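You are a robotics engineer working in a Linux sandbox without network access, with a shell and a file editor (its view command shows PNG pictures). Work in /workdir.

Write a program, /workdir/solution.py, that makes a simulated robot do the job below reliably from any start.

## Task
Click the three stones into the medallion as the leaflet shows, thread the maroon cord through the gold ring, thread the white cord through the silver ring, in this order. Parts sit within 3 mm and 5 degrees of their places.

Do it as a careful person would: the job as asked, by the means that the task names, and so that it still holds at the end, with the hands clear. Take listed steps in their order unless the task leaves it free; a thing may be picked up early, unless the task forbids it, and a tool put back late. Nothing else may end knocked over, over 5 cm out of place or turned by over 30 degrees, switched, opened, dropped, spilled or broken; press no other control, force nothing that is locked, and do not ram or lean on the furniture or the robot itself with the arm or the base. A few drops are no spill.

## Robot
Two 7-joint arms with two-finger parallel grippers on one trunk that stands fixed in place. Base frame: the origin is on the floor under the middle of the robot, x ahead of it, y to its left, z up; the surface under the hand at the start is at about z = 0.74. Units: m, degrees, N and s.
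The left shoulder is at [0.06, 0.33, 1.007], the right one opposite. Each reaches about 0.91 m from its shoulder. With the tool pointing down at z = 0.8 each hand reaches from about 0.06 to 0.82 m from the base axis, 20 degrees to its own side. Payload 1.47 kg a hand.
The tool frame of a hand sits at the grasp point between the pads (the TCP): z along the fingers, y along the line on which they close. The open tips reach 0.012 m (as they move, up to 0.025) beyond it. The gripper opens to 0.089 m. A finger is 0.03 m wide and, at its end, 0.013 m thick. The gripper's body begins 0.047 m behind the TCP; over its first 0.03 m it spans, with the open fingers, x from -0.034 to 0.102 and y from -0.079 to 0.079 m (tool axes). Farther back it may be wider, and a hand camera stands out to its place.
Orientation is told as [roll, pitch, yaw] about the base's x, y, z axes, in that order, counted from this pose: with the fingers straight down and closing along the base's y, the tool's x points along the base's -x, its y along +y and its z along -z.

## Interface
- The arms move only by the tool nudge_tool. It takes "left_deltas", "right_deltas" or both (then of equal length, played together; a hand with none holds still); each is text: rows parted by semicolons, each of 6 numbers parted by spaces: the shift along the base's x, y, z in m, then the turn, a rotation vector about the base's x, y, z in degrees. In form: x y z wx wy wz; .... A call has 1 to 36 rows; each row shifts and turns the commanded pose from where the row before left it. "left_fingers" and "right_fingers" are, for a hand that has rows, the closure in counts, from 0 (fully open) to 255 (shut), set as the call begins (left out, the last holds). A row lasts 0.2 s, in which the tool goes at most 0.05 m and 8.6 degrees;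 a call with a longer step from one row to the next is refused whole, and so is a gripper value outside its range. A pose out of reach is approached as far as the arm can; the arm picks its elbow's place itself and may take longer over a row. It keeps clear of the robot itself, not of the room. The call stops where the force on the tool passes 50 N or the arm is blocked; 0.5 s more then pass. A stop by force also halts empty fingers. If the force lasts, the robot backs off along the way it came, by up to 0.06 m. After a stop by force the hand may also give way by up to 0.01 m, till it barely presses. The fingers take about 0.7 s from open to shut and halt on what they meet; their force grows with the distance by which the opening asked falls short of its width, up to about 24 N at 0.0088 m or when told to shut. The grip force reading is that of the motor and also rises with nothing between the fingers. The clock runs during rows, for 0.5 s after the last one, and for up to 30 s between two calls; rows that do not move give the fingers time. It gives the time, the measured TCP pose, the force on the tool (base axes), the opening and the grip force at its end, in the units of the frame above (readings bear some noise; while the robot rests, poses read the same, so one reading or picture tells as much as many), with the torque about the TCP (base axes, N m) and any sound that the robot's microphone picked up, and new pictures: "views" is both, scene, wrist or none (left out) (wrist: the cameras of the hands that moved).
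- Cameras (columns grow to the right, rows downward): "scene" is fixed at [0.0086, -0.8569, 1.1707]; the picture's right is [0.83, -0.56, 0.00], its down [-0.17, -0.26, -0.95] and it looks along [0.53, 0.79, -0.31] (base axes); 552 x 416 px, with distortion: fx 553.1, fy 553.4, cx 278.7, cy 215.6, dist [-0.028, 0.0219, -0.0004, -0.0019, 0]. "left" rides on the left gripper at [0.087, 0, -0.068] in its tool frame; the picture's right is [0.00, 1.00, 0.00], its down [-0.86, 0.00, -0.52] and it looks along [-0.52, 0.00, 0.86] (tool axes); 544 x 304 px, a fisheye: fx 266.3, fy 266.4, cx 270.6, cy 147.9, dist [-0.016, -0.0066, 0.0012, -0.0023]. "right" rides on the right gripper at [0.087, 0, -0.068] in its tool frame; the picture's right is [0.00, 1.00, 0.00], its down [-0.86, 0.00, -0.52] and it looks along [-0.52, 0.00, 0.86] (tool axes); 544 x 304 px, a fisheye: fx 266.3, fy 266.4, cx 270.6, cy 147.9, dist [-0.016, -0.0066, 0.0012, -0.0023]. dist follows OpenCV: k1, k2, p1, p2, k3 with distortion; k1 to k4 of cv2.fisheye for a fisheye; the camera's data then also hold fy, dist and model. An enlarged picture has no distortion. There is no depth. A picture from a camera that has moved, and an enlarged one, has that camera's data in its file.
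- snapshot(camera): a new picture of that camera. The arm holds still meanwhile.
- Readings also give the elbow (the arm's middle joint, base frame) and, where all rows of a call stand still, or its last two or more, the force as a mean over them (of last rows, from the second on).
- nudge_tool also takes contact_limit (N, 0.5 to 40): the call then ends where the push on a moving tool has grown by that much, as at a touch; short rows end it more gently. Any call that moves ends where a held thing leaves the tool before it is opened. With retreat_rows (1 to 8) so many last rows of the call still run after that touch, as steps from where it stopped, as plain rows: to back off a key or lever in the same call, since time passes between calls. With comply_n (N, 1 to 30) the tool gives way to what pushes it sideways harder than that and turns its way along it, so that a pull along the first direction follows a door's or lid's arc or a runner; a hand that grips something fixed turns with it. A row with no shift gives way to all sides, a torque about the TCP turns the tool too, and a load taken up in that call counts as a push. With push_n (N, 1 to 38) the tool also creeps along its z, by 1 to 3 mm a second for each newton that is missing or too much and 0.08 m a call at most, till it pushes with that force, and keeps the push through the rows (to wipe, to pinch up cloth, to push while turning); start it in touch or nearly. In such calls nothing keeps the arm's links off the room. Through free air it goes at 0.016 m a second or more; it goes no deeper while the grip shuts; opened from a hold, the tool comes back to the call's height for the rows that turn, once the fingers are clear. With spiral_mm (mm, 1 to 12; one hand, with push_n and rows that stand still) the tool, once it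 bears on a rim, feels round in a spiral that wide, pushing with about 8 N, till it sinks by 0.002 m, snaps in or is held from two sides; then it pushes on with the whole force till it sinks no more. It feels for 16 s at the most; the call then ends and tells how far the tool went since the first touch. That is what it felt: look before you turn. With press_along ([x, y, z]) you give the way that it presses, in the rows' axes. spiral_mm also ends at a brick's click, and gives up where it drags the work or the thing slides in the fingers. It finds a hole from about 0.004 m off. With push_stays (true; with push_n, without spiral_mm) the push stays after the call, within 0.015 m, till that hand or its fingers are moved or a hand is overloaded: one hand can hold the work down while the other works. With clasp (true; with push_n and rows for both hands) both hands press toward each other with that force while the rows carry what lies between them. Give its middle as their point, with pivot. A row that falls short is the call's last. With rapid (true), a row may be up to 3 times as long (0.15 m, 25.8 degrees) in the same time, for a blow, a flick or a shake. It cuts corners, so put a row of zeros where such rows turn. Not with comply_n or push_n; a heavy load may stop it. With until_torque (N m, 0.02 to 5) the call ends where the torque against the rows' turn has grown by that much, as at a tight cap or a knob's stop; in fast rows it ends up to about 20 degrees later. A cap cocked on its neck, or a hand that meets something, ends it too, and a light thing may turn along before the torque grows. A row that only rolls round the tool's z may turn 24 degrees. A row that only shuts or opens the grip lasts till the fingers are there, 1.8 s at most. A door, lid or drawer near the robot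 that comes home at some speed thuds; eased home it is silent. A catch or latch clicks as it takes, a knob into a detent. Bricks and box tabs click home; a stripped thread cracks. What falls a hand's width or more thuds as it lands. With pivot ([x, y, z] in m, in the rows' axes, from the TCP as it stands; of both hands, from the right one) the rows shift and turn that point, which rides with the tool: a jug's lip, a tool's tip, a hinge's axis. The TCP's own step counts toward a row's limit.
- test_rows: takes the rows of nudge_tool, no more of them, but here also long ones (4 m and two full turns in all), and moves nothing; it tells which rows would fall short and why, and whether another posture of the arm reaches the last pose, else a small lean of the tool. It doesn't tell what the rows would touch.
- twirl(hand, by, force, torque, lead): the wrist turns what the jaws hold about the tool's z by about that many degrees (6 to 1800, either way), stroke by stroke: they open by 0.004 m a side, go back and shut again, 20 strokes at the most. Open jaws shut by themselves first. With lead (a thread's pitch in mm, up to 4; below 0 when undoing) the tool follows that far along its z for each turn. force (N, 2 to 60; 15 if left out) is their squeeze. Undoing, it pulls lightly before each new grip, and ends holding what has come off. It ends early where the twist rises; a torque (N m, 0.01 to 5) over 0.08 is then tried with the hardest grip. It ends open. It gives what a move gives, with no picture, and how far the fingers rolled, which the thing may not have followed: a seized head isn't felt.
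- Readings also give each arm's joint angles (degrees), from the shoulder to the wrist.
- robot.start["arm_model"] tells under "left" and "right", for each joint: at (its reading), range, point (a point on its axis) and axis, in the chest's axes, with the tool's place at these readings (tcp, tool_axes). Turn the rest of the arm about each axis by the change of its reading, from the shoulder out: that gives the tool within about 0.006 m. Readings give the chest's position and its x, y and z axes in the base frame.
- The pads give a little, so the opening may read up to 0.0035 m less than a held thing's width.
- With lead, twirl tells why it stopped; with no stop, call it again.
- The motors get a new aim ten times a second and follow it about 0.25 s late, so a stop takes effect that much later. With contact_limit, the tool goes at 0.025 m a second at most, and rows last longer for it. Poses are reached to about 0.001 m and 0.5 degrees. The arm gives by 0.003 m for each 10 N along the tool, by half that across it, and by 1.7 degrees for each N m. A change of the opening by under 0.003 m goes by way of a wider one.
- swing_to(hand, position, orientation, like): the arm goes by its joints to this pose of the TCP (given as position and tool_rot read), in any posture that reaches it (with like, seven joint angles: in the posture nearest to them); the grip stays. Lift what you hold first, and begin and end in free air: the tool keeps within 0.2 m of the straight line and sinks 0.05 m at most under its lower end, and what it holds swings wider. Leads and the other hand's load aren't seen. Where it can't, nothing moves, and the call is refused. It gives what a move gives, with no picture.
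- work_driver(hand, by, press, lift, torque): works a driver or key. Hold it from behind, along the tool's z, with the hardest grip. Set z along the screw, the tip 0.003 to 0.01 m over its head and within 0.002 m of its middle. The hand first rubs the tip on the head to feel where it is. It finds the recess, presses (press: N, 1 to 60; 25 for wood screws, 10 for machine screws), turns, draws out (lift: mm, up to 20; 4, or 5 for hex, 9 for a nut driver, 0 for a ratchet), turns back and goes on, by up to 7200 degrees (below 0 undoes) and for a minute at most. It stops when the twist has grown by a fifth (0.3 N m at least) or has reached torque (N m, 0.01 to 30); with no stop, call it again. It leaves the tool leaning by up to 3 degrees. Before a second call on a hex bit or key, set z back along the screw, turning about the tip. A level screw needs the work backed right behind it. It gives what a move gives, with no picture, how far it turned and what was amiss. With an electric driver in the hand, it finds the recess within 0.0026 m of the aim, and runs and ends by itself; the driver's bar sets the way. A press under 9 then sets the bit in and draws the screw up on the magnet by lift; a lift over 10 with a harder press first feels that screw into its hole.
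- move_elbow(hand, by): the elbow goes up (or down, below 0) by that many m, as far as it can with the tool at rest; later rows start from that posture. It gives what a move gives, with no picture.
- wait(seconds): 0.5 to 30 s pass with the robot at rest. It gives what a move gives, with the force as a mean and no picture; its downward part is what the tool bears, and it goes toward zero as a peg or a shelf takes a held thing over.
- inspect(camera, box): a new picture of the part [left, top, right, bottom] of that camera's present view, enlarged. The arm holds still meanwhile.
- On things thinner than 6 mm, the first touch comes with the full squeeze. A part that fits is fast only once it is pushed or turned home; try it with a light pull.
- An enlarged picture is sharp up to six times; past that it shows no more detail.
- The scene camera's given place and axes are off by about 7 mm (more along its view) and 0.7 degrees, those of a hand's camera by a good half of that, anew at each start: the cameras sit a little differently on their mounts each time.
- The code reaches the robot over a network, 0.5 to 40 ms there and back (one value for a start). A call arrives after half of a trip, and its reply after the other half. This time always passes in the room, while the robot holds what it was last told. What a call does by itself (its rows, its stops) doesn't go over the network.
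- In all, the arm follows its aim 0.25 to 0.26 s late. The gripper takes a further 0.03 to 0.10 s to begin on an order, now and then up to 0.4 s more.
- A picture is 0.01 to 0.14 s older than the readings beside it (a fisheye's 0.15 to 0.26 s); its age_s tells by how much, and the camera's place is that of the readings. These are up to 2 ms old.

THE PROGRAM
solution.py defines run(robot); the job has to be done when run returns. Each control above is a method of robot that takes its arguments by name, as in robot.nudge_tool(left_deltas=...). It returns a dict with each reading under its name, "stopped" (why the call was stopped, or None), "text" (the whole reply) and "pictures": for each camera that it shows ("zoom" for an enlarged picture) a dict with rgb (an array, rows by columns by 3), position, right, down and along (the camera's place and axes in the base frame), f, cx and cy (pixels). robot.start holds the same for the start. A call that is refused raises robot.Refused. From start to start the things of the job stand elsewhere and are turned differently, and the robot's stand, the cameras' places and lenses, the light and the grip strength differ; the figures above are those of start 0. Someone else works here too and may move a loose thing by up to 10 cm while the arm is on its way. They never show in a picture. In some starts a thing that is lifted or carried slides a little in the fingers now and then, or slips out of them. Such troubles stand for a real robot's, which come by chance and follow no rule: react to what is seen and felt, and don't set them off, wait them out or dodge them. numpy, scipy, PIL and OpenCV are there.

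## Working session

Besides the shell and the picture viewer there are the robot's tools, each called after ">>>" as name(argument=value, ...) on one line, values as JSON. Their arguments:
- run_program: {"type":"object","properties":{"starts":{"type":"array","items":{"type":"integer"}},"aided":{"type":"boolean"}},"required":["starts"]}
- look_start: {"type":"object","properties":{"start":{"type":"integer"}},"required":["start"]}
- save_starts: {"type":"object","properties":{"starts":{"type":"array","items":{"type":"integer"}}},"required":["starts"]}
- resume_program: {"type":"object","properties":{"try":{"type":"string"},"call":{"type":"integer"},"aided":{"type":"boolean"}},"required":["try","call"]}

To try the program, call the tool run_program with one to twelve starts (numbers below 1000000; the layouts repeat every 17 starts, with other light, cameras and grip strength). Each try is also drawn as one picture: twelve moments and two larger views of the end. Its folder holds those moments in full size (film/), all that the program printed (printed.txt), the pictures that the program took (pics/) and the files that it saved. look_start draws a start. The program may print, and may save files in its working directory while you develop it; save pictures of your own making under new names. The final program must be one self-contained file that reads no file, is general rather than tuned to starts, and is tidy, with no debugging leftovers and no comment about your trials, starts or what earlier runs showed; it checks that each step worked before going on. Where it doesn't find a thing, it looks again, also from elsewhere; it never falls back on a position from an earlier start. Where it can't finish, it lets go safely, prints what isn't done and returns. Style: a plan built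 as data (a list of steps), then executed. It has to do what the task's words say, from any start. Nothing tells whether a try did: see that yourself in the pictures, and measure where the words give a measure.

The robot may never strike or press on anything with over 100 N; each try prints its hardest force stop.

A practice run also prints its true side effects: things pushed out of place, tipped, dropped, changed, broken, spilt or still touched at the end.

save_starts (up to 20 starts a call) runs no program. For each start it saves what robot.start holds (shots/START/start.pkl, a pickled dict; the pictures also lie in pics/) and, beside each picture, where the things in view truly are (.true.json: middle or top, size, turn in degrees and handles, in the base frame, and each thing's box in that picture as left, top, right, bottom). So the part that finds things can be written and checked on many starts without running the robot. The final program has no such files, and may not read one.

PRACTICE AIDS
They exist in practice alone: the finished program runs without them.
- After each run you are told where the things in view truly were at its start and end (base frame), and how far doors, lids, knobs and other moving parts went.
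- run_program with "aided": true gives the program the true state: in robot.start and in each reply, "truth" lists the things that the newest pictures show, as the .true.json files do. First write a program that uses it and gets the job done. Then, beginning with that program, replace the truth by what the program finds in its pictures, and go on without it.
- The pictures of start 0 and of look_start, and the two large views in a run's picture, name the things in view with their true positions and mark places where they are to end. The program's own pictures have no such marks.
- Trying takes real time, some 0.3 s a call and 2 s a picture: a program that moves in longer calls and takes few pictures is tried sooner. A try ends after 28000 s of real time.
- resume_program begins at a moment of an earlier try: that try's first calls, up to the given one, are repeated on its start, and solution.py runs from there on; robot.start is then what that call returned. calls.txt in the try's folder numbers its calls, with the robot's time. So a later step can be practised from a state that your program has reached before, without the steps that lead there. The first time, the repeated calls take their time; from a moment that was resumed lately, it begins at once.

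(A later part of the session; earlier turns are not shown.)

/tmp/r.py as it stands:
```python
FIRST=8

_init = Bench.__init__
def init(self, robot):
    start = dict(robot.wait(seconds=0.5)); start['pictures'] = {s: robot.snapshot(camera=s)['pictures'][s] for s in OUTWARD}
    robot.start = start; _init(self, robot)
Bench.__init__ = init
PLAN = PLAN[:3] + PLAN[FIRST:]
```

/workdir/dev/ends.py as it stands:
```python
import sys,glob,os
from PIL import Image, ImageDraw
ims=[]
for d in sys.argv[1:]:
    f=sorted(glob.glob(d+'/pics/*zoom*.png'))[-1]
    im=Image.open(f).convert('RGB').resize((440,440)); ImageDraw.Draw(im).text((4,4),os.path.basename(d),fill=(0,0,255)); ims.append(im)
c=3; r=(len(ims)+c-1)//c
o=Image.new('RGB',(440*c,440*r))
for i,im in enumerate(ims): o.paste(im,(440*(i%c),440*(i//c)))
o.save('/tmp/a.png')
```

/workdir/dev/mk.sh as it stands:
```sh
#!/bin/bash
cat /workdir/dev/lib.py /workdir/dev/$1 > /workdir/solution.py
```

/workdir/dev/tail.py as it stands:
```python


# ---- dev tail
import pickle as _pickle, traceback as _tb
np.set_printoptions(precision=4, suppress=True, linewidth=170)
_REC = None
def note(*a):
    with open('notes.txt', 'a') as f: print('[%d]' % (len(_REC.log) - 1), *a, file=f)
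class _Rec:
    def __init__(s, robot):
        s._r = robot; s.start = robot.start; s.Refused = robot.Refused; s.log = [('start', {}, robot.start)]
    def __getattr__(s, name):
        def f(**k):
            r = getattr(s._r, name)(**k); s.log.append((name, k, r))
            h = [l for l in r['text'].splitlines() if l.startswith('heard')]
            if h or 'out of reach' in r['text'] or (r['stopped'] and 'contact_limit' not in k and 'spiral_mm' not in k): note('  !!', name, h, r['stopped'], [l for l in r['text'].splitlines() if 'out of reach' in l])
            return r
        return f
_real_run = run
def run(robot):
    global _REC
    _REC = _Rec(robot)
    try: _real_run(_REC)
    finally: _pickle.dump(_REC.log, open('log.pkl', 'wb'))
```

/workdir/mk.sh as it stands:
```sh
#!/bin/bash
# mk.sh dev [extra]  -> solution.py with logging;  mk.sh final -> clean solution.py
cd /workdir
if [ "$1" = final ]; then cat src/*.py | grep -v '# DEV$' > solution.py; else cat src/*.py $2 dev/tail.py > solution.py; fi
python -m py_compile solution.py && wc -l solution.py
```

```bash
cd /workdir && cat src/40_cords.py
```

```text
# ---------------------------------------------------------------------------------------------
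# The cords

CORD_RADIUS = 0.0015
CORD_STEP = 0.003       # between the points of a traced strand
CORD_OPENING = 0.0175
CORD_PINCH = 0.0013     # a harder squeeze would press the cord out of the fingertips
CARRY_HEIGHT = 0.31     # of the TCP above the rings, at which a cord hangs clear of them
LEAD = 0.18             # the length that hangs from the fingers to be threaded
RAKE_TILT = 45.0        # lets the fingertips come in under a ring
THREAD_TILT = 8.0       # brings the hanging end well into the camera's field
# Where to look for a cord: how far ahead of the medallion and toward the cord's ring, and with what yaw.
CORD_SPOTS = [(0, 0.22, 10), (-0.07, 0.1, 10), (0.07, 0.1, 100), (0, -0.1, 100)]
# Ways to take a cord, the best first: the fingers' opening, and their turn from the cord's direction.
CORD_HOLDS = list(product((CORD_OPENING, 0.028, 0.04), (0, 20, -20, 40, -40)))
# The fingers' edge while the cord is fed in: its distance from the ring, its height and the tilt.
FEED = [(0.055, 0.085, -10), (0.045, 0.045, -15), (0.026, 0.02, -20)]


@dataclass(frozen=True)
class Cord:
    name: str
    ring: str

    def signal(self, picture):
        """About one on this cord and zero on the board."""
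        if self.name == "maroon":
            value = -picture.green / 0.3
        else:
            value = (picture.blue + 2.5 * np.minimum(picture.green, 0)) / 0.6
        return np.clip(value, 0, 1.5)


MAROON, WHITE = Cord("maroon", "gold"), Cord("white", "silver")


def cord_hand(bench, cord):
    """The hand on the side of the cord's ring, and the direction from the medallion to that ring."""
    outward = unit(bench.medallion.in_ring(cord.ring) - bench.medallion.centre)
    return bench.use("left" if outward[1] > 0 else "right"), outward


class CordMap:
    """What a view shows of a cord that lies on the board."""

    def __init__(self, view, medallion, cord, around, half_size):
        self.plan = plan = Plan(view, [*around[:2], medallion.board_z + CORD_RADIUS], half_size)
        self.in_sight = cv2.erode(plan.board.astype(np.uint8), disc(4)) & ~medallion.covers(view, plan.points)
        self.ridge = np.clip(cv2.morphologyEx(cord.signal(plan), cv2.MORPH_TOPHAT, disc(6)), 0, 1) * self.in_sight
        self.free = (plan.bare & self.in_sight).astype(np.float32)
        self.middle, self.balls = medallion.centre, medallion.balls()

    def follow(self, start, direction):
        """The points along the cord from a place on it, for as far as it runs on smoothly."""
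        points, turns = [start], np.arange(-42, 43, 3)
        while len(points) < 0.5 / CORD_STEP:
            ahead = points[-1] + heading(direction + turns)[:, None] * np.arange(0.002, 0.008, 0.0012)[:, None]
            scores = self.plan.at(self.ridge, ahead).mean(axis=1) - 0.002 * abs(turns)
            if scores.max() < 0.2:
                break
            direction += turns[scores.argmax()]
            points.append(points[-1] + CORD_STEP * heading(direction))
        return np.array(points)

    @cached_property
    def strands(self):
        """The stretches of cord that can be told, each as a row of points."""
        seeds, strands, directions = cv2.blur(self.ridge, (3, 3)), [], np.arange(0, 180, 6)
        for _ in range(12):
            _, strength, _, cell = cv2.minMaxLoc(seeds)
            if strength < 0.3:
                break
            seed = self.plan.point(cell)
            lines = seed + heading(directions)[:, None] * np.linspace(-0.009, 0.009, 13)[:, None]
            direction = directions[self.plan.at(self.ridge, lines).sum(axis=1).argmax()]
            strand = np.concatenate([self.follow(seed, direction + 180)[:0:-1], self.follow(seed, direction)])
            cv2.polylines(seeds, [self.plan.cell(np.r_[strand, strand[-1:]]).round().astype(np.int32)], False, 0, 12)
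            if len(strand) * CORD_STEP > 0.05:
                strands.append(strand)
        return strands

    def is_free(self, points):
        """Whether there is only bare board at these places."""
        return (self.plan.at(self.free, points) > 0.5).mean() > 0.98

    def begins_at_an_end(self, strand):
        fan = heading(bearing(strand[0] - strand[3]) + np.arange(-60, 61, 15))
        return self.is_free(strand[0] + fan[:, None] * np.arange(0.008, 0.015, 0.002)[:, None])

    def has_room(self, point, yaw, opening):
        """Whether the open fingers can come down on bare board round this point, clear of the medallion."""
        across = opening / 2 + np.arange(-0.002, FINGER_THICK + 0.002, 0.002)
        tips = [(x, side * y, 0) for x in np.linspace(-0.016, 0.016, 9) for y in across for side in (1, -1)]
        axes = tool_axes(yaw)
        return self.is_free(point + np.array(tips) @ axes.T) and gripper_room(self.balls, point + TIP * UP, axes, opening) > 0.006


@dataclass
class CordGrasp:
    """Where and how to take a cord. `lead` is the length from there to its end, if that suits for threading."""

    strand: np.ndarray
    index: int
    yaw: float
    opening: float
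    lead: float | None


def choose_cord_grasp(hand, cord_map, tried):
    """The best new grasp that a map offers, with the hand's camera toward the strand's beginning, or None.

    Best is one at the lead's length from an end, next one in a strand's middle and far from the medallion.
    """
    strands, options = [way for strand in cord_map.strands for way in (strand, strand[::-1])], []
    for opening, turn in CORD_HOLDS:
        for strand in strands:
            has_end = (opening, turn) == CORD_HOLDS[0] and cord_map.begins_at_an_end(strand)
            for index in range(5, len(strand) - 5, 2):
                point, lead = strand[index], index * CORD_STEP + 0.002
                yaw = hand.wrist_yaw(bearing(strand[index + 4] - strand[index - 4]) + turn)
                is_new = all(flat_distance(point, place) > 0.02 for place in tried)
                if yaw is None or not is_new or not cord_map.has_room(point, yaw, opening):
                    continue
                if has_end and abs(lead - LEAD) < 0.025:
                    cost = abs(lead - LEAD) + 10 * flat_distance(point, (strand[index - 5] + strand[index + 5]) / 2)
                else:
                    inside = CORD_STEP * min(index, len(strand) - index)
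                    cost, lead = 1 - inside - 2 * min(flat_distance(point, cord_map.middle), 0.15), None
                options.append((cost, CordGrasp(strand, index, yaw, opening, lead)))
        if options:
            return min(options, key=lambda option: option[0])[1]
    return None


def rake_cord(bench, hand, strands, outward):
    """Draw the cord away from the medallion with the shut fingertips, along the lane that crosses most of it."""
    middle, across, lanes = bench.medallion.centre, np.cross(outward, UP), np.arange(-0.1, 0.101, 0.01)
    points = np.concatenate(strands) - middle
    crossing = np.concatenate([abs(np.gradient(strand @ across)) for strand in strands]) * (points @ outward > 0.06)
    lane = lanes[((abs(points @ across - lanes[:, None]) < 0.012) @ crossing).argmax()]
    yaw = hand.wrist_yaw(bearing(outward))
    axes = tool_axes(yaw, RAKE_TILT)
    start = middle + lane * across + 0.045 * outward + (0.008 - RING_HEIGHT) * UP - axes @ [-FINGER_HALF, 0, TIP]
    hand.travel(start - 0.1 * axes[:, 2], yaw, RAKE_TILT, bench.safe_z, opening=0)
    hand.move(start, step=0.01)
    hand.move(start - 0.012 * UP, step=0.0015, contact_limit=2)
    note("rake", lane, (hand.position - start) * 1e3, gripper_room(bench.medallion.balls(), hand.position, axes, 0))  # DEV
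    hand.move(hand.aim + 0.2 * outward, step=0.01, push_n=2, press_along=[0, 0, -1])
    note("raked", (hand.position - start) * 1e3)  # DEV
    hand.move(hand.aim - 0.02 * outward + 0.03 * UP, step=0.01)


def find_cord(bench, hand, cord, outward):
    """Look over the board, from several places if need be, for a grasp. A cord that offers none is raked out."""
    fallback, strands = None, []
    for x, out, yaw in CORD_SPOTS:
        spot = bench.medallion.centre + [x, 0, -RING_HEIGHT] + out * outward
        bench.face(hand, spot, 0.38, yaw * hand.outward, 22, opening=0.089)
        cord_map = CordMap(hand.look(spot, 0.3), bench.medallion, cord, spot, (0.25, 0.26))
        grasp = choose_cord_grasp(hand, cord_map, bench.tried)
        note("cord", cord.name, grasp and (len(grasp.strand), (grasp.strand[grasp.index] - bench.medallion.centre)[:2], round(grasp.yaw), grasp.opening, grasp.lead))  # DEV
        if grasp and grasp.lead:
            return grasp
        fallback, strands = fallback or grasp, strands + cord_map.strands
    if fallback:
        return fallback
    if not strands:
        raise Setback(f"the {cord.name} cord was not found")
    rake_cord(bench, hand, strands, outward)
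    raise Setback("the fingers had no room round the cord")


def straddle_cord(bench, hand, cord, grasp):
    """Set the open fingertips down on the board, one on either side of the cord."""
    place = grasp.strand[grasp.index]
    bench.tried.append(place)
    hand.travel(place + (TIP + 0.07) * UP, grasp.yaw, 0, bench.safe_z, opening=grasp.opening, rest=1)
    near = CordMap(hand.look(place, 0.07), bench.medallion, cord, place, (0.06, 0.06))
    seen = grasp.strand[max(0, grasp.index - 12):grasp.index + 12]
    shifts = heading(grasp.yaw + 90) * np.arange(-0.006, 0.0061, 0.0005)[:, None]
    match = near.plan.at(cv2.blur(near.ridge, (3, 3)), seen + shifts[:, None]).mean(axis=1)
    note("match %.2f" % match.max(), shifts[match.argmax()])  # DEV
    if match.max() < 0.35:
        raise Setback("the cord does not lie where it was seen")
    place = place + shifts[match.argmax()]
    hand.move(place + (TIP + 0.006) * UP, step=0.02)
    hand.move(place + (TIP - 0.006) * UP, step=0.0015, contact_limit=2)


def lift_cord(bench, hand):
    """Pinch the cord, with the fingertips pressed lightly on the board, and lift it till it hangs free."""
    hand.move(rest=2, push_n=5, push_stays=True)
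    hand.fingers(CORD_PINCH, push_n=5)
    note("cord grip", hand.width, _REC.log[-1][2][hand.side + "_gripper_force"])  # DEV
    hand.rise(hand.aim[2] + 0.02, step=0.007)
    hand.rise(bench.medallion.centre[2] + CARRY_HEIGHT, eased=True)


def lay_cord(bench, hand, outward):
    """Lay a held cord out on the board beside the medallion, drawing it away from there, and let go."""
    board = bench.medallion.centre + (TIP - RING_HEIGHT) * UP
    hand.rise(bench.medallion.centre[2] + CARRY_HEIGHT, step=0.02)
    hand.move(board + 0.11 * outward + 0.34 * UP, hand.wrist_yaw(bearing(outward) + 90 * hand.outward), 0, eased=True)
    hand.move(board + 0.14 * outward + 0.2 * UP)
    hand.move(board + 0.35 * outward + 0.02 * UP, step=0.02)
    release_cord(hand)


def release_cord(hand):
    hand.fingers(0.019)
    hand.move(hand.aim + 0.08 * UP, step=0.02)


def spot_tip(view, cord, guess, reach):
    """The hanging end's place at the height of the guess and within reach of it, or None.

    In the picture the cord comes up from the fingers and stops, with bare board on three sides.
    """
    scale, signal = view.scale(guess), np.clip(2 * cord.signal(view), 0, 1)
    half = int(0.006 * scale)
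    down, across = np.mgrid[-half:half + 1, -half:half + 1] / scale
    score = np.zeros_like(signal)
    for lean in np.radians(np.arange(-45, 46, 15)):
        along, side = down * np.cos(lean) + across * np.sin(lean), across * np.cos(lean) - down * np.sin(lean)
        stub = abs(along - 0.0022) < 0.0028
        parts = [stub & (abs(side) < 0.0009), stub & (abs(side - 0.003) < 0.0005), stub & (abs(side + 0.003) < 0.0005),
                 (abs(side) < 0.002) & (abs(along + 0.0025) < 0.0008)]
        on, *off = (cv2.filter2D(signal, -1, part / part.sum()) for part in parts)
        score = np.maximum(score, on - np.max(off, axis=0))
    within = cv2.circle(np.zeros_like(score), view.project(guess).astype(int).tolist(), int(reach * scale), 1, -1)
    _, strength, _, pixel = cv2.minMaxLoc(score * within)
    origin, direction = view.ray(pixel)
    note("  tip %.2f" % strength, (origin + direction * (guess - origin)[2] / direction[2] - guess) * 1e3)  # DEV
    return origin + direction * (guess - origin)[2] / direction[2] if strength > 0.55 else None


def sight_tip(hand, cord, guess, reach):
    """The hanging end's place once it hangs still, and the line of sight to it."""
    last = None
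    for pause in (1.0, 0.5, 0.8, 1.4, 2.0, 2.6):
        hand.wait(pause)
        view = hand.look(guess, reach + 0.01)
        tip = spot_tip(view, cord, guess, reach)
        if tip is not None and last is not None and np.linalg.norm(tip - last) < 0.0025:
            return (tip + last) / 2, unit(tip - view.camera()[0])
        last = tip
    raise Setback("the cord's end does not hang where it should")


def lower_through(bench, hand, cord, lead, outward):
    """Hang the cord's end over the ring and lower it through along the camera's line of sight."""
    ring, yaw = bench.medallion.in_ring(cord.ring), bearing(outward) - 45 * hand.outward
    hanging = -0.062 * heading(yaw) - (lead + TIP - 0.014) * UP      # from the TCP to the cord's end
    hand.move(ring + 0.07 * outward + 0.04 * UP - hanging, yaw, THREAD_TILT, eased=True)
    tip, sight = sight_tip(hand, cord, hand.position + hanging, 0.045)
    for beyond, reach in ((-0.035, 0.012), (0.025, 0.008)):
        target = ring + beyond * sight
        note("aim", beyond, (tip - hand.position) * 1e3, (target - tip) * 1e3)  # DEV
        hand.move(hand.aim + target - tip, step=0.01, eased=True)
        tip, sight = sight_tip(hand, cord, target, reach)


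def feed(bench, hand, cord):
    """Feed the hanging length in after the end."""
    ring = bench.medallion.in_ring(cord.ring)
    for distance, height, tilt in FEED:
        edge = ring + distance * heading(hand.yaw) + height * UP
        hand.move(edge - tool_axes(hand.yaw, tilt) @ [FINGER_HALF, 0, TIP], tilt=tilt, step=0.01, eased=True)


def is_threaded(bench, cord):
    """Whether views from all round agree on a place where the cord passes through the ring's opening."""
    hand, outward = cord_hand(bench, cord)
    cells = np.mgrid[-0.011:0.0111:0.0004, -0.011:0.0111:0.0004].reshape(2, -1)
    cells = cells[:, np.hypot(*cells) < RING_RADIUS - RING_WIRE + 0.0003]
    agreement = np.ones(cells.shape[1])
    for turn, slant in ((-60, 35), (0, 50), (60, 35), (60, 0)):
        bench.face(hand, bench.medallion.centre + 0.02 * outward, 0.22, bearing(outward) + turn, CLEAR_SIGHT - slant)
        view = hand.look(bench.medallion.centre, 0.062)
        bench.track_medallion(view)
        agreement = np.minimum(agreement, view.sample(cord.signal(view), view.project(bench.medallion.in_ring(cord.ring, *cells))))
    note("threaded", cord.name, [int((agreement > t).sum()) for t in (0.3, 0.45, 0.6, 0.8)], bench.medallion.centre, bench.medallion.yaw)  # DEV
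    return (agreement > 0.6).sum() >= 12


def thread_cord(bench, cord):
    """Thread a cord through its ring."""
    bench.headroom = 0.12
    hand, outward = cord_hand(bench, cord)
    grasp = find_cord(bench, hand, cord, outward)
    straddle_cord(bench, hand, cord, grasp)
    try:
        lift_cord(bench, hand)
        if grasp.lead is None:
            raise Setback("no end of the cord lay free")
        lower_through(bench, hand, cord, grasp.lead, outward)
        feed(bench, hand, cord)
    except Slipped:
        release_cord(hand)
        raise
    except bench.mishaps:
        lay_cord(bench, hand, outward)
        raise
    release_cord(hand)
    if not is_threaded(bench, cord):
        raise Setback("the cord does not pass through the ring")


def check_cord(bench, cord):
    """See that a threaded cord has stayed in its ring, and thread it anew if it has not."""
    if not is_threaded(bench, cord):
        thread_cord(bench, cord)
```

```bash
cd /workdir && cat src/00_base.py src/20_bench.py src/90_plan.py
```

```text
"""Click three stones into a medallion and thread a cord through each of its two rings.

Lengths are in metres, angles in degrees. A hand's pose is told by its TCP, its yaw (the
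heading in which its camera looks) and its tilt (above zero the camera's side is raised).
"""
from contextlib import contextmanager, suppress
from dataclasses import dataclass
from functools import cached_property
from itertools import product

import cv2
import numpy as np
from scipy.ndimage import binary_fill_holes, map_coordinates
from scipy.optimize import least_squares
from scipy.spatial.transform import Rotation

UP = np.array([0.0, 0.0, 1.0])

# The robot.
TIP = 0.0247                    # reach of the nearly shut fingertips beyond the TCP
FINGER_HALF = 0.015             # half of a finger's width
FINGER_THICK = 0.013
# Boxes that run on backward from a face: the spans of x and of |y|, and the face's z, in the tool frame.
GRIPPER = [(-0.017, 0.017, 0, 0.047, -0.005), (-0.012, 0.012, 0, 0.087, -0.044), (-0.034, 0.11, 0, 0.05, -0.047)]
SIGHT_LINE = (0, 0.075, 0, 0.012, 0)
CAMERA_AT = np.array([0.087, 0.0, -0.068])
MOUNT_AXES = np.array([[0, -0.8558, -0.5173], [1, 0, 0], [0, -0.5173, 0.8558]])     # the camera's, as columns
CLEAR_SIGHT = 18.0              # angle from the tool's axis to the middle of the camera's free field
OUTWARD = {"left": 1, "right": -1}
YAW_RANGE = (0.0, 285.0)        # of either hand, counted toward its own side
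TABLE_Z = 0.74


class Setback(Exception):
    """A try at a step went wrong."""


class Slipped(Setback):
    """The held thing left the fingers."""


class OutOfReach(Setback):
    """An arm could not get to a pose."""


def unit(vector):
    return vector / np.linalg.norm(vector)


def heading(yaw):
    angle = np.radians(yaw)
    return np.stack([np.cos(angle), np.sin(angle), 0 * angle], -1)


def bearing(vector):
    return float(np.degrees(np.arctan2(vector[1], vector[0])))


def flat_distance(a, b):
    return np.linalg.norm((np.asarray(a) - np.asarray(b))[..., :2], axis=-1)


def tool_axes(yaw, tilt=0.0, roll=0.0):
    """The tool's x, y and z axes as columns."""
    return Rotation.from_euler("xyz", [roll, tilt, yaw], degrees=True).as_matrix() @ np.diag([-1.0, 1.0, -1.0])


def gripper_room(balls, tcp, axes, opening, *more_boxes):
    """The room between the gripper, on its way in along its axis, and balls given as x, y, z and radius."""
    x, y, z = ((balls[:, :3] - tcp) @ axes).T
    fingers = (-FINGER_HALF, FINGER_HALF, opening / 2, opening / 2 + FINGER_THICK, TIP)
    gaps = [np.linalg.norm([x - x.clip(x0, x1), abs(y) - abs(y).clip(y0, y1), (z - face).clip(0)], axis=0)
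            for x0, x1, y0, y1, face in (fingers, *GRIPPER, *more_boxes)]
    return (np.min(gaps, axis=0) - balls[:, 3]).min(initial=1.0)


def disc(radius):
    size = 2 * int(round(radius)) + 1
    return cv2.getStructuringElement(cv2.MORPH_ELLIPSE, (size, size))


# ---------------------------------------------------------------------------------------------
# Pictures


class View:
    """A hand camera's picture, with its colours told relative to the yellow board.

    The three channels are logarithms of ratios, so shade and colour cast drop out of the first
    two: `green` is green against red, `blue` is blue against both, `light` is the brightness.
    """

    def __init__(self, picture, hand):
        self.picture, self.hand = picture, hand
        self.rgb = np.asarray(picture["rgb"])
        red, green, blue = np.log(cv2.GaussianBlur(self.rgb.astype(np.float32) + 4, (0, 0), 0.8)).transpose(2, 0, 1)
        channels = np.stack([green - red, blue - (red + green) / 2, (red + green) / 2])
        yellow = (channels[0] > -0.35) & (channels[0] < 0.15) & (channels[2] > np.percentile(channels[2], 30))
        if yellow.sum() < 500:
            yellow[:] = True
        yellow &= channels[1] <= np.percentile(channels[1][yellow], 10) + 0.15
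        self.green, self.blue, self.light = channels - np.median(channels[:, yellow], axis=1)[:, None, None]

    def camera(self, mount=None):
        """The camera's true place, and its axes (right, down, along) as rows."""
        mount = self.hand.mount if mount is None else mount
        axes = np.array([self.picture[name] for name in ("right", "down", "along")])
        return self.picture["position"] + mount[:3] @ axes, Rotation.from_rotvec(mount[3:]).as_matrix().T @ axes

    def project(self, points, mount=None):
        origin, axes = self.camera(mount)
        return to_pixels(self.picture, (points - origin) @ axes.T)

    def ray(self, pixel):
        """Origin and direction of the line of sight through a pixel of an enlarged picture."""
        origin, axes = self.camera()
        picture = self.picture
        return origin, unit(np.array([pixel[0] - picture["cx"], pixel[1] - picture["cy"], picture["f"]]) @ axes)

    def scale(self, point):
        """Pixels for each metre at this point."""
        origin, axes = self.camera()
        return self.picture["f"] / ((point - origin) @ axes[2])

    @staticmethod
    def sample(channel, pixels, outside=0.0):
        return map_coordinates(channel, np.moveaxis(pixels, -1, 0)[::-1], order=1, cval=outside)


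def to_pixels(lens, points):
    """Pixels of points that are given in the camera's axes."""
    across, depth = points[..., :2], points[..., 2:]
    if lens.get("model") == "fisheye":
        radius = np.linalg.norm(across, axis=-1, keepdims=True) + 1e-9
        angle = np.arctan2(radius, depth)
        bent = angle * (1 + sum(k * angle ** (2 * i + 2) for i, k in enumerate(lens["dist"])))
        across = across * bent / radius
    else:
        across = across / np.maximum(depth, 1e-3)
    return across * [lens["f"], lens.get("fy", lens["f"])] + [lens["cx"], lens["cy"]]


class Plan:
    """A view redrawn as seen from straight above, true to scale at one height."""

    def __init__(self, view, centre, half_size, pitch=0.001):
        self.pitch = pitch
        self.corner = np.array(centre, float) - [half_size[0], half_size[1], 0.0]
        cells = np.mgrid[:int(2 * half_size[0] / pitch), :int(2 * half_size[1] / pitch)]
        self.points = self.point(np.stack([cells[1], cells[0]], -1))
        pixels = view.project(self.points)
        self.green, self.blue = view.sample(view.green, pixels), view.sample(view.blue, pixels, 1.0)
        self.light = view.sample(view.light, pixels, -3.0)
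        self.bare = (self.blue < 0.2) & (abs(self.green) < 0.12)
        self.board = self._outline(self.bare)

    def _outline(self, bare):
        solid = cv2.morphologyEx(bare.astype(np.uint8), cv2.MORPH_OPEN, disc(0.012 / self.pitch))
        board = np.zeros_like(solid)
        if solid.any():
            cv2.fillConvexPoly(board, cv2.convexHull(cv2.findNonZero(solid)), 1)
        return board > 0

    def point(self, cell):
        """The place of a cell that is given as (column, row)."""
        cell = np.asarray(cell, float)
        return self.corner + np.stack([cell[..., 1], cell[..., 0], 0 * cell[..., 0]], -1) * self.pitch

    def cell(self, point):
        return (point - self.corner)[..., 1::-1] / self.pitch

    def at(self, channel, points):
        """A channel's values at these places."""
        return View.sample(channel, self.cell(points))


# ---------------------------------------------------------------------------------------------
# The arms


class Hand:
    """One arm with its gripper and camera."""

    def __init__(self, robot, side, sounds):
        self.robot, self.side, self.sounds = robot, side, sounds
        self.outward = OUTWARD[side]
        self.shoulder = np.array([0.06, 0.33 * self.outward, 1.007])
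        self.lens = robot.start["pictures"][side]
        self.mount = np.zeros(6)        # the camera's shift and turn on its mount, in its own axes
        self.shortfalls = 0             # how often it has fallen short in the present step
        self.read(robot.start)
        _, self.tilt, self.yaw = robot.start[side + "_tool_rot"]
        self.aim, self.aim_axes = self.position, self.axes

    def read(self, reply):
        roll, pitch, yaw = reply[self.side + "_tool_rot"]
        self.position, self.axes = np.array(reply[self.side + "_position"]), tool_axes(yaw, pitch, roll)
        self.width, joints = reply[self.side + "_width"], reply[self.side + "_joint angles"]
        self.fell_short = self.side + " hand out of reach" in reply["text"]
        self.twisted = self.fell_short or abs(joints[2]) > 50 or joints[5] < 0

    def call(self, control, **arguments):
        reply = getattr(self.robot, control)(**arguments)
        self.sounds += [line for line in reply["text"].splitlines() if line.startswith("heard")]
        return reply

    def rows(self, poses):
        """The rows that lead from the commanded pose through poses given as (position, yaw, tilt)."""
        rows, position, axes = [], self.aim, self.aim_axes
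        for next_position, yaw, tilt in poses:
            next_axes = tool_axes(yaw, tilt)
            turn = Rotation.from_matrix(next_axes @ axes.T).as_rotvec(degrees=True)
            rows.append(" ".join(f"{value:.6f}" for value in (*(next_position - position), *turn)))
            position, axes = next_position, next_axes
        return {self.side + "_deltas": "; ".join(rows)}

    def line(self, start, goal, step=0.04, eased=False):
        """Poses along the straight line between two poses; an eased line starts and ends softly."""
        turn = np.hypot(goal[1] - start[1], goal[2] - start[2])
        count = max(1, np.linalg.norm(goal[0] - start[0]) / step, turn / 6.5)
        count = int(np.ceil(max(8, 2 * count) if eased else count))
        shares = np.arange(1, count + 1) / count
        if eased:
            shares = shares - np.sin(2 * np.pi * shares) / (2 * np.pi)
        return [tuple(a + (b - a) * share for a, b in zip(start, goal)) for share in shares]

    @property
    def pose(self):
        return self.aim, self.yaw, self.tilt

    def follow(self, poses, opening=None, **options):
        """Play the poses as rows. Only a move with a contact limit may end early."""
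        if opening is not None:
            options[self.side + "_fingers"] = int(np.clip(255 - opening / 0.000349, 0, 255))
        for first in range(0, len(poses), 36):
            part = poses[first:first + 36]
            reply = self.call("nudge_tool", **self.rows(part), **options)
            self.read(reply)
            aim, self.yaw, self.tilt = part[-1]
            self.aim, self.aim_axes = aim + 0.3 * (self.position - aim), tool_axes(self.yaw, self.tilt)
            if reply["stopped"] or self.fell_short or "push_n" in options:
                self._adopt_reading()
            if "left the tool" in (reply["stopped"] or ""):
                raise Slipped("it slipped out of the fingers")
            if self.fell_short:
                self.shortfalls += 1
                raise OutOfReach(f"the {self.side} arm did not get all the way")
            if reply["stopped"] and "contact_limit" in options:
                return
            if reply["stopped"]:
                raise Setback(f"the {self.side} arm was stopped on its way")

    def swing(self, position, yaw):
        """Rise, and go by the joints to a pose with the fingers down and the arm in an upright plane."""
        with suppress(Setback):
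            self.rise(position[2] - 0.03)
        inward = -self.outward * bearing(position - self.shoulder)
        like = [inward, 0, 0, 110, 0, 75, yaw * self.outward + inward - 180]
        reply = self.call("swing_to", hand=self.side, position=list(position), orientation=[0, 0, yaw], like=like)
        self.read(reply)
        self.yaw = yaw
        self._adopt_reading()
        if reply["stopped"]:
            raise Setback(f"the {self.side} arm was stopped on its way")

    def _adopt_reading(self):
        """Take the measured pose as the commanded one."""
        self.aim, self.aim_axes = self.position, self.axes
        self.yaw += (bearing(self.axes[:, 1]) - 90 - self.yaw + 180) % 360 - 180
        self.tilt = float(np.degrees(np.arcsin(self.axes[2, 0])))

    def goal(self, position=None, yaw=None, tilt=None):
        return (self.aim if position is None else np.asarray(position, float),
                self.yaw if yaw is None else yaw, self.tilt if tilt is None else tilt)

    def move(self, position=None, yaw=None, tilt=None, step=0.04, eased=False, rest=0, **options):
        """Go straight to a pose and stand there for `rest` rows."""
        goal = self.goal(position, yaw, tilt)
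        self.follow(self.line(self.pose, goal, step, eased) + [goal] * rest, **options)

    def pass_through(self, corners, step=0.04, rest=0, **options):
        """Go straight from pose to pose."""
        lines = [self.line(start, end, step) for start, end in zip([self.pose, *corners], corners)]
        self.follow(sum(lines, []) + [corners[-1]] * rest, **options)

    def travel(self, position, yaw, tilt, floor, **options):
        """Go to a pose, crossing at the height `floor` or above it."""
        goal = self.goal(position, yaw, tilt)
        above = [(np.array([*pose[0][:2], max(pose[0][2], floor)]), *pose[1:]) for pose in (self.pose, goal)]
        self.pass_through([*above, goal], **options)

    def reaches(self, position, yaw, tilt):
        poses = self.line(self.pose, (position, yaw, tilt))[::-8][::-1]
        return "every row is in reach" in self.call("test_rows", **self.rows(poses))["text"]

    def strain(self, point):
        """How ill a point suits this arm: how far it is from where the arm is neither folded up nor stretched."""
        return abs(flat_distance(point, self.shoulder) - 0.41) + 0.1 * self.shortfalls

    def home_in(self, position):
        """Correct the hand's place until its reading agrees with this one."""
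        for _ in range(3):
            if abs(position - self.position).max() < 0.0006:
                break
            self.move(self.aim + 0.7 * (position - self.position), rest=1)

    def fingers(self, opening, **options):
        self.move(opening=opening, rest=3, **options)

    def rise(self, height, **options):
        """Go straight up to at least this height."""
        if self.aim[2] < height - 0.001:
            self.move([*self.aim[:2], height], **options)

    def wait(self, seconds):
        self.read(self.call("wait", seconds=seconds))

    def wrist_yaw(self, yaw):
        """This yaw as an angle within the wrist's range, or None if the wrist can't turn there."""
        turn = (yaw * self.outward - YAW_RANGE[0]) % 360 + YAW_RANGE[0]
        return turn * self.outward if turn <= YAW_RANGE[1] else None

    def view_position(self, target, distance, yaw, tilt):
        """The TCP's place from which the camera has the target in the middle of its free field."""
        slant = np.radians(CLEAR_SIGHT - tilt)
        sight = np.sin(slant) * heading(yaw) - np.cos(slant) * UP
        return target - distance * sight - tool_axes(yaw, tilt) @ CAMERA_AT

    def snapshot(self):
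        return View(self.call("snapshot", camera=self.side)["pictures"][self.side], self)

    def look(self, target, radius):
        """An enlarged view of what lies within the radius of the target."""
        seen = ((target - self.position) @ self.axes - CAMERA_AT) @ MOUNT_AXES
        height, width = np.shape(self.lens["rgb"])[:2]
        half = int(np.clip(self.lens["f"] * radius / np.linalg.norm(seen), 46, height // 2))
        column, row = np.clip(to_pixels(self.lens, seen), half, [width - half, height - half]).astype(int).tolist()
        box = [column - half, row - half, column + half, row + half]
        return View(self.call("inspect", camera=self.side, box=box)["pictures"]["zoom"], self)


# ---------------------------------------------------------------------------------------------
# The workplace

SEARCH_SPOTS = [(0.37, 0.0), (0.45, -0.2), (0.45, 0.2), (0.28, -0.2), (0.28, 0.2)]
CALIBRATION_VIEWS = [(0.19, 10, -15), (0.19, 90, 30), (0.3, 90, 0), (0.19, 180, -15), (0.19, 180, 30)]


class Bench:
    """The two hands, what they have heard, and what is known of the medallion."""

    def __init__(self, robot):
        self.mishaps = (Setback, robot.Refused)
        self.sounds = []
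        self.begun = {}     # for each stone, how many sounds had been heard when work on it began
        self.tried = []     # the places at which a cord has been reached for
        self.hands = {side: Hand(robot, side, self.sounds) for side in OUTWARD}
        self.active = list(self.hands.values())
        self.medallion = None
        self.headroom = 0.055

    @property
    def safe_z(self):
        """The TCP's height at which fingers and a held stone pass over everything."""
        return self.medallion.centre[2] + self.headroom if self.medallion else TABLE_Z + 0.2

    def heard(self, sound, since):
        return any(sound in line for line in self.sounds[since:])

    def park(self, hand):
        hand.swing([0.33, 0.47 * hand.outward, TABLE_Z + 0.33], 90 * hand.outward)

    def clear(self):
        """Open the fingers and take the hands away from the work."""
        for hand in self.active:
            with suppress(*self.mishaps):
                hand.fingers(0.03)
                self.park(hand)

    def use(self, side):
        """This hand, in an easy posture and with the other one out of its way."""
        hand = self.hands[side]
        for other in self.active:
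            if other is not hand:
                self.park(other)
        if self.active != [hand] or hand.twisted:
            self.active = [hand]
            hand.swing([0.38, 0.05 * hand.outward, TABLE_Z + 0.31], 110 * hand.outward)
        return hand

    def best_hand(self, point):
        return self.use(min(self.hands, key=lambda side: self.hands[side].strain(point)))

    def face(self, hand, target, distance, yaw, tilt=CLEAR_SIGHT, **options):
        """Bring the hand's camera to where it sees the target from this distance, more steeply if the arm needs that."""
        self.use(hand.side)
        for lean in np.linspace(tilt, CLEAR_SIGHT, 5):
            position = hand.view_position(target, distance, yaw, lean)
            if hand.reaches(position, yaw, lean):
                break
        if lean != tilt: note("steeper", hand.side, target, yaw, tilt, lean)  # DEV
        with suppress(OutOfReach):
            hand.travel(position, yaw, lean, self.safe_z, rest=1, **options)

    def track_medallion(self, *views):
        """Correct the medallion's pose, if both of its rings show in these views."""
        self.medallion = fit_medallion(self.medallion, views, 0.005, 0.0001) or self.medallion


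def find_medallion(bench):
    """Find the medallion and both of its rings."""
    for x, y in SEARCH_SPOTS:
        hand = bench.use("left" if y > 0 else "right")
        spot = np.array([x, y, TABLE_Z + 0.06])
        bench.face(hand, spot, 0.38, 10 * hand.outward)
        rough = spot_medallion(hand.snapshot(), spot)
        if rough is None:
            continue
        rough = rough + 0.02 * UP
        bench.face(hand, rough, 0.24, 10 * hand.outward)
        view = hand.look(rough, 0.09)
        guess = spot_rings(view, rough)
        bench.medallion = guess and fit_medallion(guess, [view], 0.004, 0.02)
        if bench.medallion:
            return
    raise Setback("the medallion was not found")


def calibrate(bench, side):
    """Look at the rings from all round, to learn their place and how the hand's camera sits."""
    hand = bench.use(side)
    for turn in (0, 35):
        views = []
        for distance, yaw, tilt in CALIBRATION_VIEWS:
            bench.face(hand, bench.medallion.centre, distance, (yaw + turn) * hand.outward, tilt)
            views.append(hand.look(bench.medallion.centre, 0.066))
        rough = fit_medallion(bench.medallion, views, 0.016, 0.02, calibrate=True)
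        fine = rough and fit_medallion(rough, views, 0.002, 0.02, calibrate=True)
        if fine:
            bench.medallion = fine
            note("calibrated", side, fine.centre, fine.yaw, hand.mount * 1e3)  # DEV
            return
    raise Setback(f"the {side} camera does not see the rings")


# ---------------------------------------------------------------------------------------------
# The job

# Each step: its name, how often it is tried, and what does it. A step checks its own result.
PLAN = [
    ("find the medallion", 2, find_medallion),
    ("calibrate the right camera", 2, calibrate, "right"),
    ("calibrate the left camera", 2, calibrate, "left"),
    ("click in the green stone", 5, set_stone, GREEN),
    ("click in the red stone", 5, set_stone, RED),
    ("click in the blue stone", 5, set_stone, BLUE),
    ("check the stones", 3, check_stones),
    ("thread the maroon cord through the gold ring", 16, thread_cord, MAROON),
    ("thread the white cord through the silver ring", 16, thread_cord, WHITE),
    ("check the maroon cord", 4, check_cord, MAROON),
    ("check the stones again", 3, check_stones),
]


def perform(bench, name, tries, action, *arguments):
    """Try a step until it has worked. Returns whether it has."""
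    for hand in bench.hands.values():
        hand.shortfalls = 0
    for _ in range(tries):
        try:
            action(bench, *arguments)
        except bench.mishaps as reason:
            print(f"Trying to {name}: {reason}.")
            note("SETBACK", reason)  # DEV
        else:
            note("done", name)  # DEV
            return True
    return False


def run(robot):
    bench, steps = Bench(robot), list(PLAN)
    while steps and perform(bench, *steps[0]):
        steps.pop(0)
    for hand in bench.active:  # DEV
        bench.face(hand, bench.medallion.centre - 0.03 * UP, 0.3, 120 * hand.outward, -10)  # DEV
        hand.look(bench.medallion.centre - 0.03 * UP, 0.14)  # DEV
    bench.clear()
    print("Not done: " + "; ".join(name for name, *_ in steps) + "." if steps else "The job is done.")
```

>>> resume_program(try="030_start81", call=445)

```text
start 81: the program ran to its end; ended at 901 s after 148 calls; force stops 0; side effects: none; picture: runs/031_start81/film.png
truly, at the start (base frame, m): green stone middle [0.368, 0.178, 0.757], turned 81.0 degrees; red stone middle [0.299, -0.075, 0.757], turned -122.0 degrees; blue stone middle [0.41, 0.088, 0.757], turned -28.0 degrees; maroon cord middle [0.444, 0.244, 0.753]; gold ring top [0.445, 0.044, 0.821], turned 0.0 degrees; white cord middle [0.444, -0.232, 0.753]; silver ring top [0.445, -0.034, 0.821], turned -180.0 degrees; gold medallion middle [0.445, 0.005, 0.821], turned -90.0 degrees; yellow work board middle [0.435, 0.005, 0.778], turned -90.0 degrees; blue rope middle [0.648, 0.175, 0.747]; blue rope brass end middle [0.648, 0.288, 0.748], turned -1.0 degrees; blue rope brass end middle [0.648, 0.062, 0.748], turned 178.0 degrees; red rope brass end middle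 [0.678, 0.208, 0.748], turned -1.0 degrees; yellow rope brass end middle [0.648, -0.007, 0.748], turned -1.0 degrees; red rope middle [0.678, 0.005, 0.746]
truly, at the end (base frame, m): green stone middle [0.445, 0.006, 0.82], turned 132.0 degrees; red stone middle [0.425, 0.007, 0.82], turned 104.0 degrees; blue stone middle [0.465, 0.006, 0.82], turned -121.0 degrees; maroon cord middle [0.483, 0.089, 0.772]; gold ring top [0.446, 0.045, 0.821], turned -2.0 degrees; white cord middle [0.463, -0.059, 0.776]; silver ring top [0.444, -0.032, 0.821], turned 178.0 degrees; blue napkin middle [0.382, -0.617, 0.754]; red tea towel middle [0.592, -0.604, 0.756]
Trying to thread the white cord through the silver ring: no end of the cord lay free.
The job is done.
```

View /workdir/runs/031_start81/film.png

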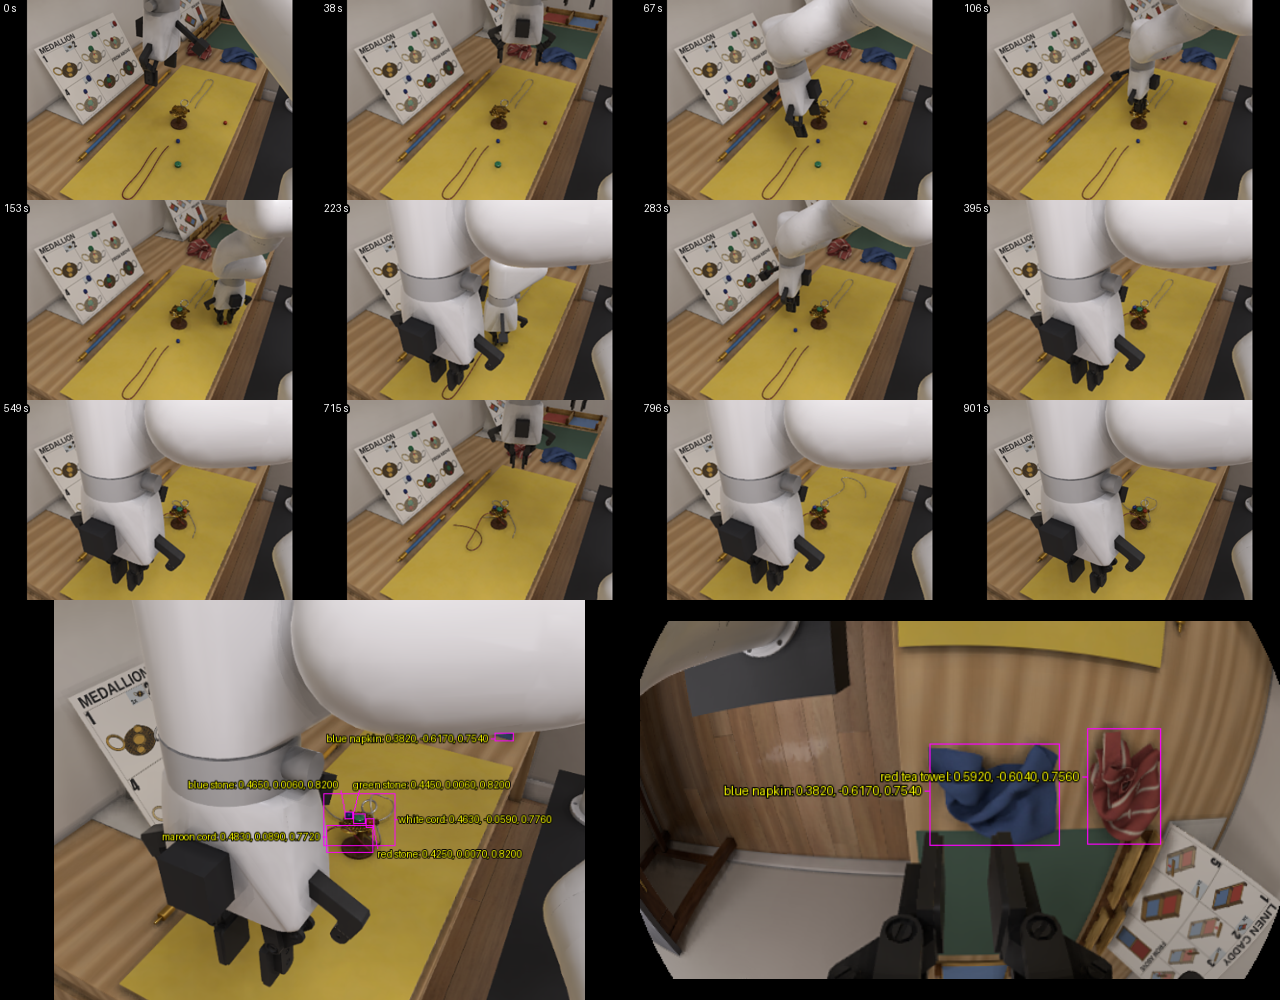

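```bash
cd /workdir && cat runs/031_start81/notes.txt 2>/dev/null | tail -40; ls runs/031_start81
```

```text
[11] done find the medallion
[26] calibrated right [0.4447 0.0061 0.8209] -1.761895138903656 [-4.6213 -0.4997 -4.9043 -1.9311  7.9774 -1.3387]
[26] done calibrate the right camera
[44] calibrated left [0.4451 0.0073 0.8204] -2.2219836437121607 [ 1.5724  0.6127 -2.5153  2.3957  2.2898  1.5137]
[44] done calibrate the left camera
[50] cord white (148, array([ 0.0337, -0.0926]), -206, 0.04, None)
[53] cord white (87, array([ 0.0353, -0.0933]), -205, 0.04, None)
[56] cord white (149, array([ 0.0358, -0.0938]), -205, 0.04, None)
[59] cord white (59, array([ 0.0221, -0.0964]), -222, 0.04, None)
[61] match 0.93 [-0.0004 -0.0009 -0.    ]
[65] cord grip 0.0024 28.0
[72] SETBACK no end of the cord lay free
[75] cord white (150, array([ 0.0081, -0.2847]), -69, 0.0175, 0.179)
[77] match 0.93 [0. 0. 0.]
[81] cord grip 0.0017 28.1
[86]   tip 0.63 [ 2.3524 -1.7013  0.    ]
[88]   tip 0.62 [ 4.0799 -2.1821  0.    ]
[88] aim -0.035 [ -38.7918   43.6657 -189.8   ] [-2.9559 74.2339 -4.4606]
[91]   tip 0.78 [-1.5663  9.6109  0.    ]
[93]   tip 0.77 [-1.5907  9.5859  0.    ]
[93] aim 0.025 [ -40.1261   51.698  -189.1606] [  5.4795 -11.2236 -59.8439]
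[96]   tip 0.62 [ 3.1758 -6.3725  0.    ]
[98]   tip 0.62 [ 3.2082 -6.3757  0.    ]
[115] threaded white [279, 226, 183, 134] [0.445  0.0061 0.8205] -1.671641677931683
[115] done thread the white cord through the silver ring
[130] threaded maroon [133, 118, 103, 80] [0.4448 0.0074 0.8204] -2.2339918168265305
[130] done check the maroon cord
[142] seen green [ 0.4687 -0.1875  0.75  ] [0.95 0.84 0.88 0.95]
[142] seen red [-18.8571   0.8571   0.4286] [0.93 0.85 0.84 0.92]
[142] seen blue [20.1  -0.75  0.8 ] [1.   0.98 0.99 1.  ]
[142] done check the stones again
calls.txt
film
film.png
log.pkl
notes.txt
pics
printed.txt
solution.py
```

```bash
cd /workdir && python dev/ends.py runs/031_start81 && sed -i 's/^FIRST=8/FIRST=7/' /tmp/r.py && ./mk.sh dev /tmp/r.py
```

```text
1428 solution.py
```

View /tmp/a.png

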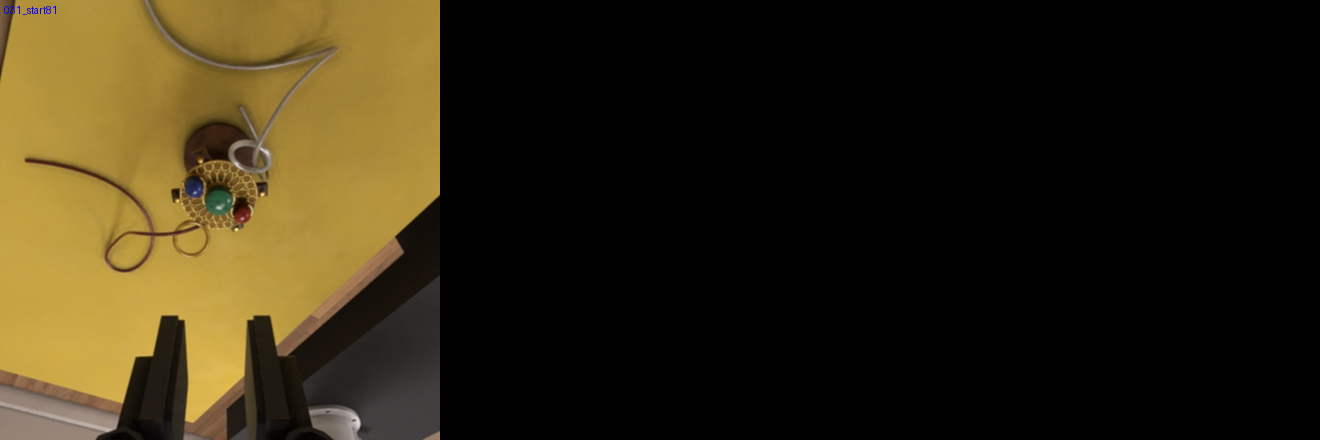

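>>> resume_program(try="030_start84", call=370)

```text
start 84: the program ran to its end; ended at 904 s after 178 calls; force stops 0; side effects: none; picture: runs/032_start84/film.png
truly, at the start (base frame, m): green stone middle [0.299, -0.186, 0.757], turned 85.0 degrees; red stone middle [0.321, 0.06, 0.757], turned 43.0 degrees; blue stone middle [0.313, 0.017, 0.757], turned -150.0 degrees; maroon cord middle [0.394, 0.094, 0.753]; gold ring top [0.395, -0.106, 0.821], turned 0.0 degrees; white cord middle [0.394, -0.382, 0.753]; silver ring top [0.395, -0.184, 0.821], turned -180.0 degrees; gold medallion middle [0.395, -0.145, 0.821], turned -90.0 degrees; yellow work board middle [0.385, -0.145, 0.778], turned -90.0 degrees; blue rope middle [0.598, 0.025, 0.747]; blue rope brass end middle [0.598, 0.138, 0.748], turned -1.0 degrees; red rope brass end middle [0.628, 0.058, 0.748], turned -1.0 degrees; blue rope brass end middle [0.598, -0.088, 0.748], turned 178.0 degrees; yellow rope brass end middle [0.598, -0.157, 0.748], turned -1.0 degrees; red rope middle [0.628, -0.145, 0.746]
truly, at the end (base frame, m): green stone middle [0.396, -0.145, 0.82], turned -67.0 degrees; red stone middle [0.376, -0.144, 0.82], turned -44.0 degrees; blue stone middle [0.416, -0.145, 0.82], turned -101.0 degrees; maroon cord middle [0.406, -0.1, 0.783]; gold ring top [0.397, -0.106, 0.821], turned -1.0 degrees; white cord middle [0.433, -0.229, 0.772]; silver ring top [0.395, -0.184, 0.821], turned 179.0 degrees; gold medallion middle [0.396, -0.145, 0.821], turned -91.0 degrees; yellow rope brass end middle [0.598, -0.473, 0.748], turned 178.0 degrees; blue napkin middle [0.332, -0.767, 0.754]; yellow rope middle [0.598, -0.315, 0.747]
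The job is done.
```

```bash
cd /workdir && cat runs/032_start84/notes.txt | cut -c1-150; python dev/ends.py runs/032_start84
```

```text
[11] done find the medallion
[26] calibrated right [ 0.395  -0.1456  0.8201] -1.267365502189546 [  0.5029   1.237  -10.2398   4.9225   9.3466  -1.2622]
[26] done calibrate the right camera
[44] calibrated left [ 0.3964 -0.1444  0.8206] -1.304171528287107 [ 0.1451  0.7536 -3.2113 -1.5018  1.8287  0.5007]
[44] done calibrate the left camera
[47] cord maroon (124, array([0.1393, 0.1244]), 278, 0.0175, 0.197)
[50] match 0.92 [0. 0. 0.]
[54] cord grip 0.0017 27.8
[61]   tip 0.96 [7.4036 5.2009 0.    ]
[63]   tip 0.95 [7.2464 5.3632 0.    ]
[63] aim -0.035 [ -37.5021  -37.5494 -207.7   ] [-10.6103 -77.0793  -4.4013]
[66]   tip 0.93 [-0.3938  0.6876  0.    ]
[68]   tip 0.94 [-1.2072  0.7304  0.    ]
[68] aim 0.025 [ -38.0129  -37.7197 -208.6013] [  4.2698   2.3448 -59.8217]
[71]   tip 0.93 [ 0.8837 -0.6646  0.    ]
[73]   tip 0.94 [-0.7959 -1.4042  0.    ]
[85] steeper left [ 0.397  -0.1244  0.8206] 88.6958284717129 -32.0 -19.5
[93] threaded maroon [167, 151, 141, 125] [ 0.3968 -0.1445  0.8206] -1.3245734789119288
[93] done thread the maroon cord through the gold ring
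[99] cord white (150, array([-0.0219, -0.2908]), -90, 0.0175, 0.179)
[101] match 0.90 [0.001 0.    0.   ]
[105] cord grip 0.0019 19.1
[110]   tip 0.99 [-2.6075 -0.1837  0.    ]
[112]   tip 0.98 [-2.473   3.1213  0.    ]
[114]   tip 0.97 [-1.213   2.8132  0.    ]
[114] aim -0.035 [ -44.6585   47.7096 -189.7   ] [ 2.6398 68.042  -4.8554]
[117]   tip 1.00 [-0.0226 -0.486   0.    ]
[119]   tip 1.00 [-0.2933 -0.4883  0.    ]
[119] aim 0.025 [ -45.3766   46.8645 -188.8554] [  2.3439  -1.5964 -59.9238]
[122]   tip 1.00 [-1.1707 -0.0494  0.    ]
[124]   tip 1.00 [-0.4594  0.6328  0.    ]
[141] threaded white [211, 177, 161, 132] [ 0.3948 -0.1463  0.8206] -1.1865750637474886
[141] done thread the white cord through the silver ring
[149] steeper left [ 0.397  -0.1244  0.8206] 88.81342493625255 -32.0 -19.5
[157] threaded maroon [184, 169, 161, 134] [ 0.3966 -0.1445  0.8206] -1.3156014032799697
[157] done check the maroon cord
[172] seen green [-1.4062 -1.4062  0.5   ] [0.95 0.96 0.89 0.92]
[172] seen red [-21.5     -0.75     0.3333] [0.94 0.93 0.85 0.88]
[172] seen blue [17.7857 -1.5     0.2857] [1.   1.   0.98 0.99]
[172] done check the stones again
```

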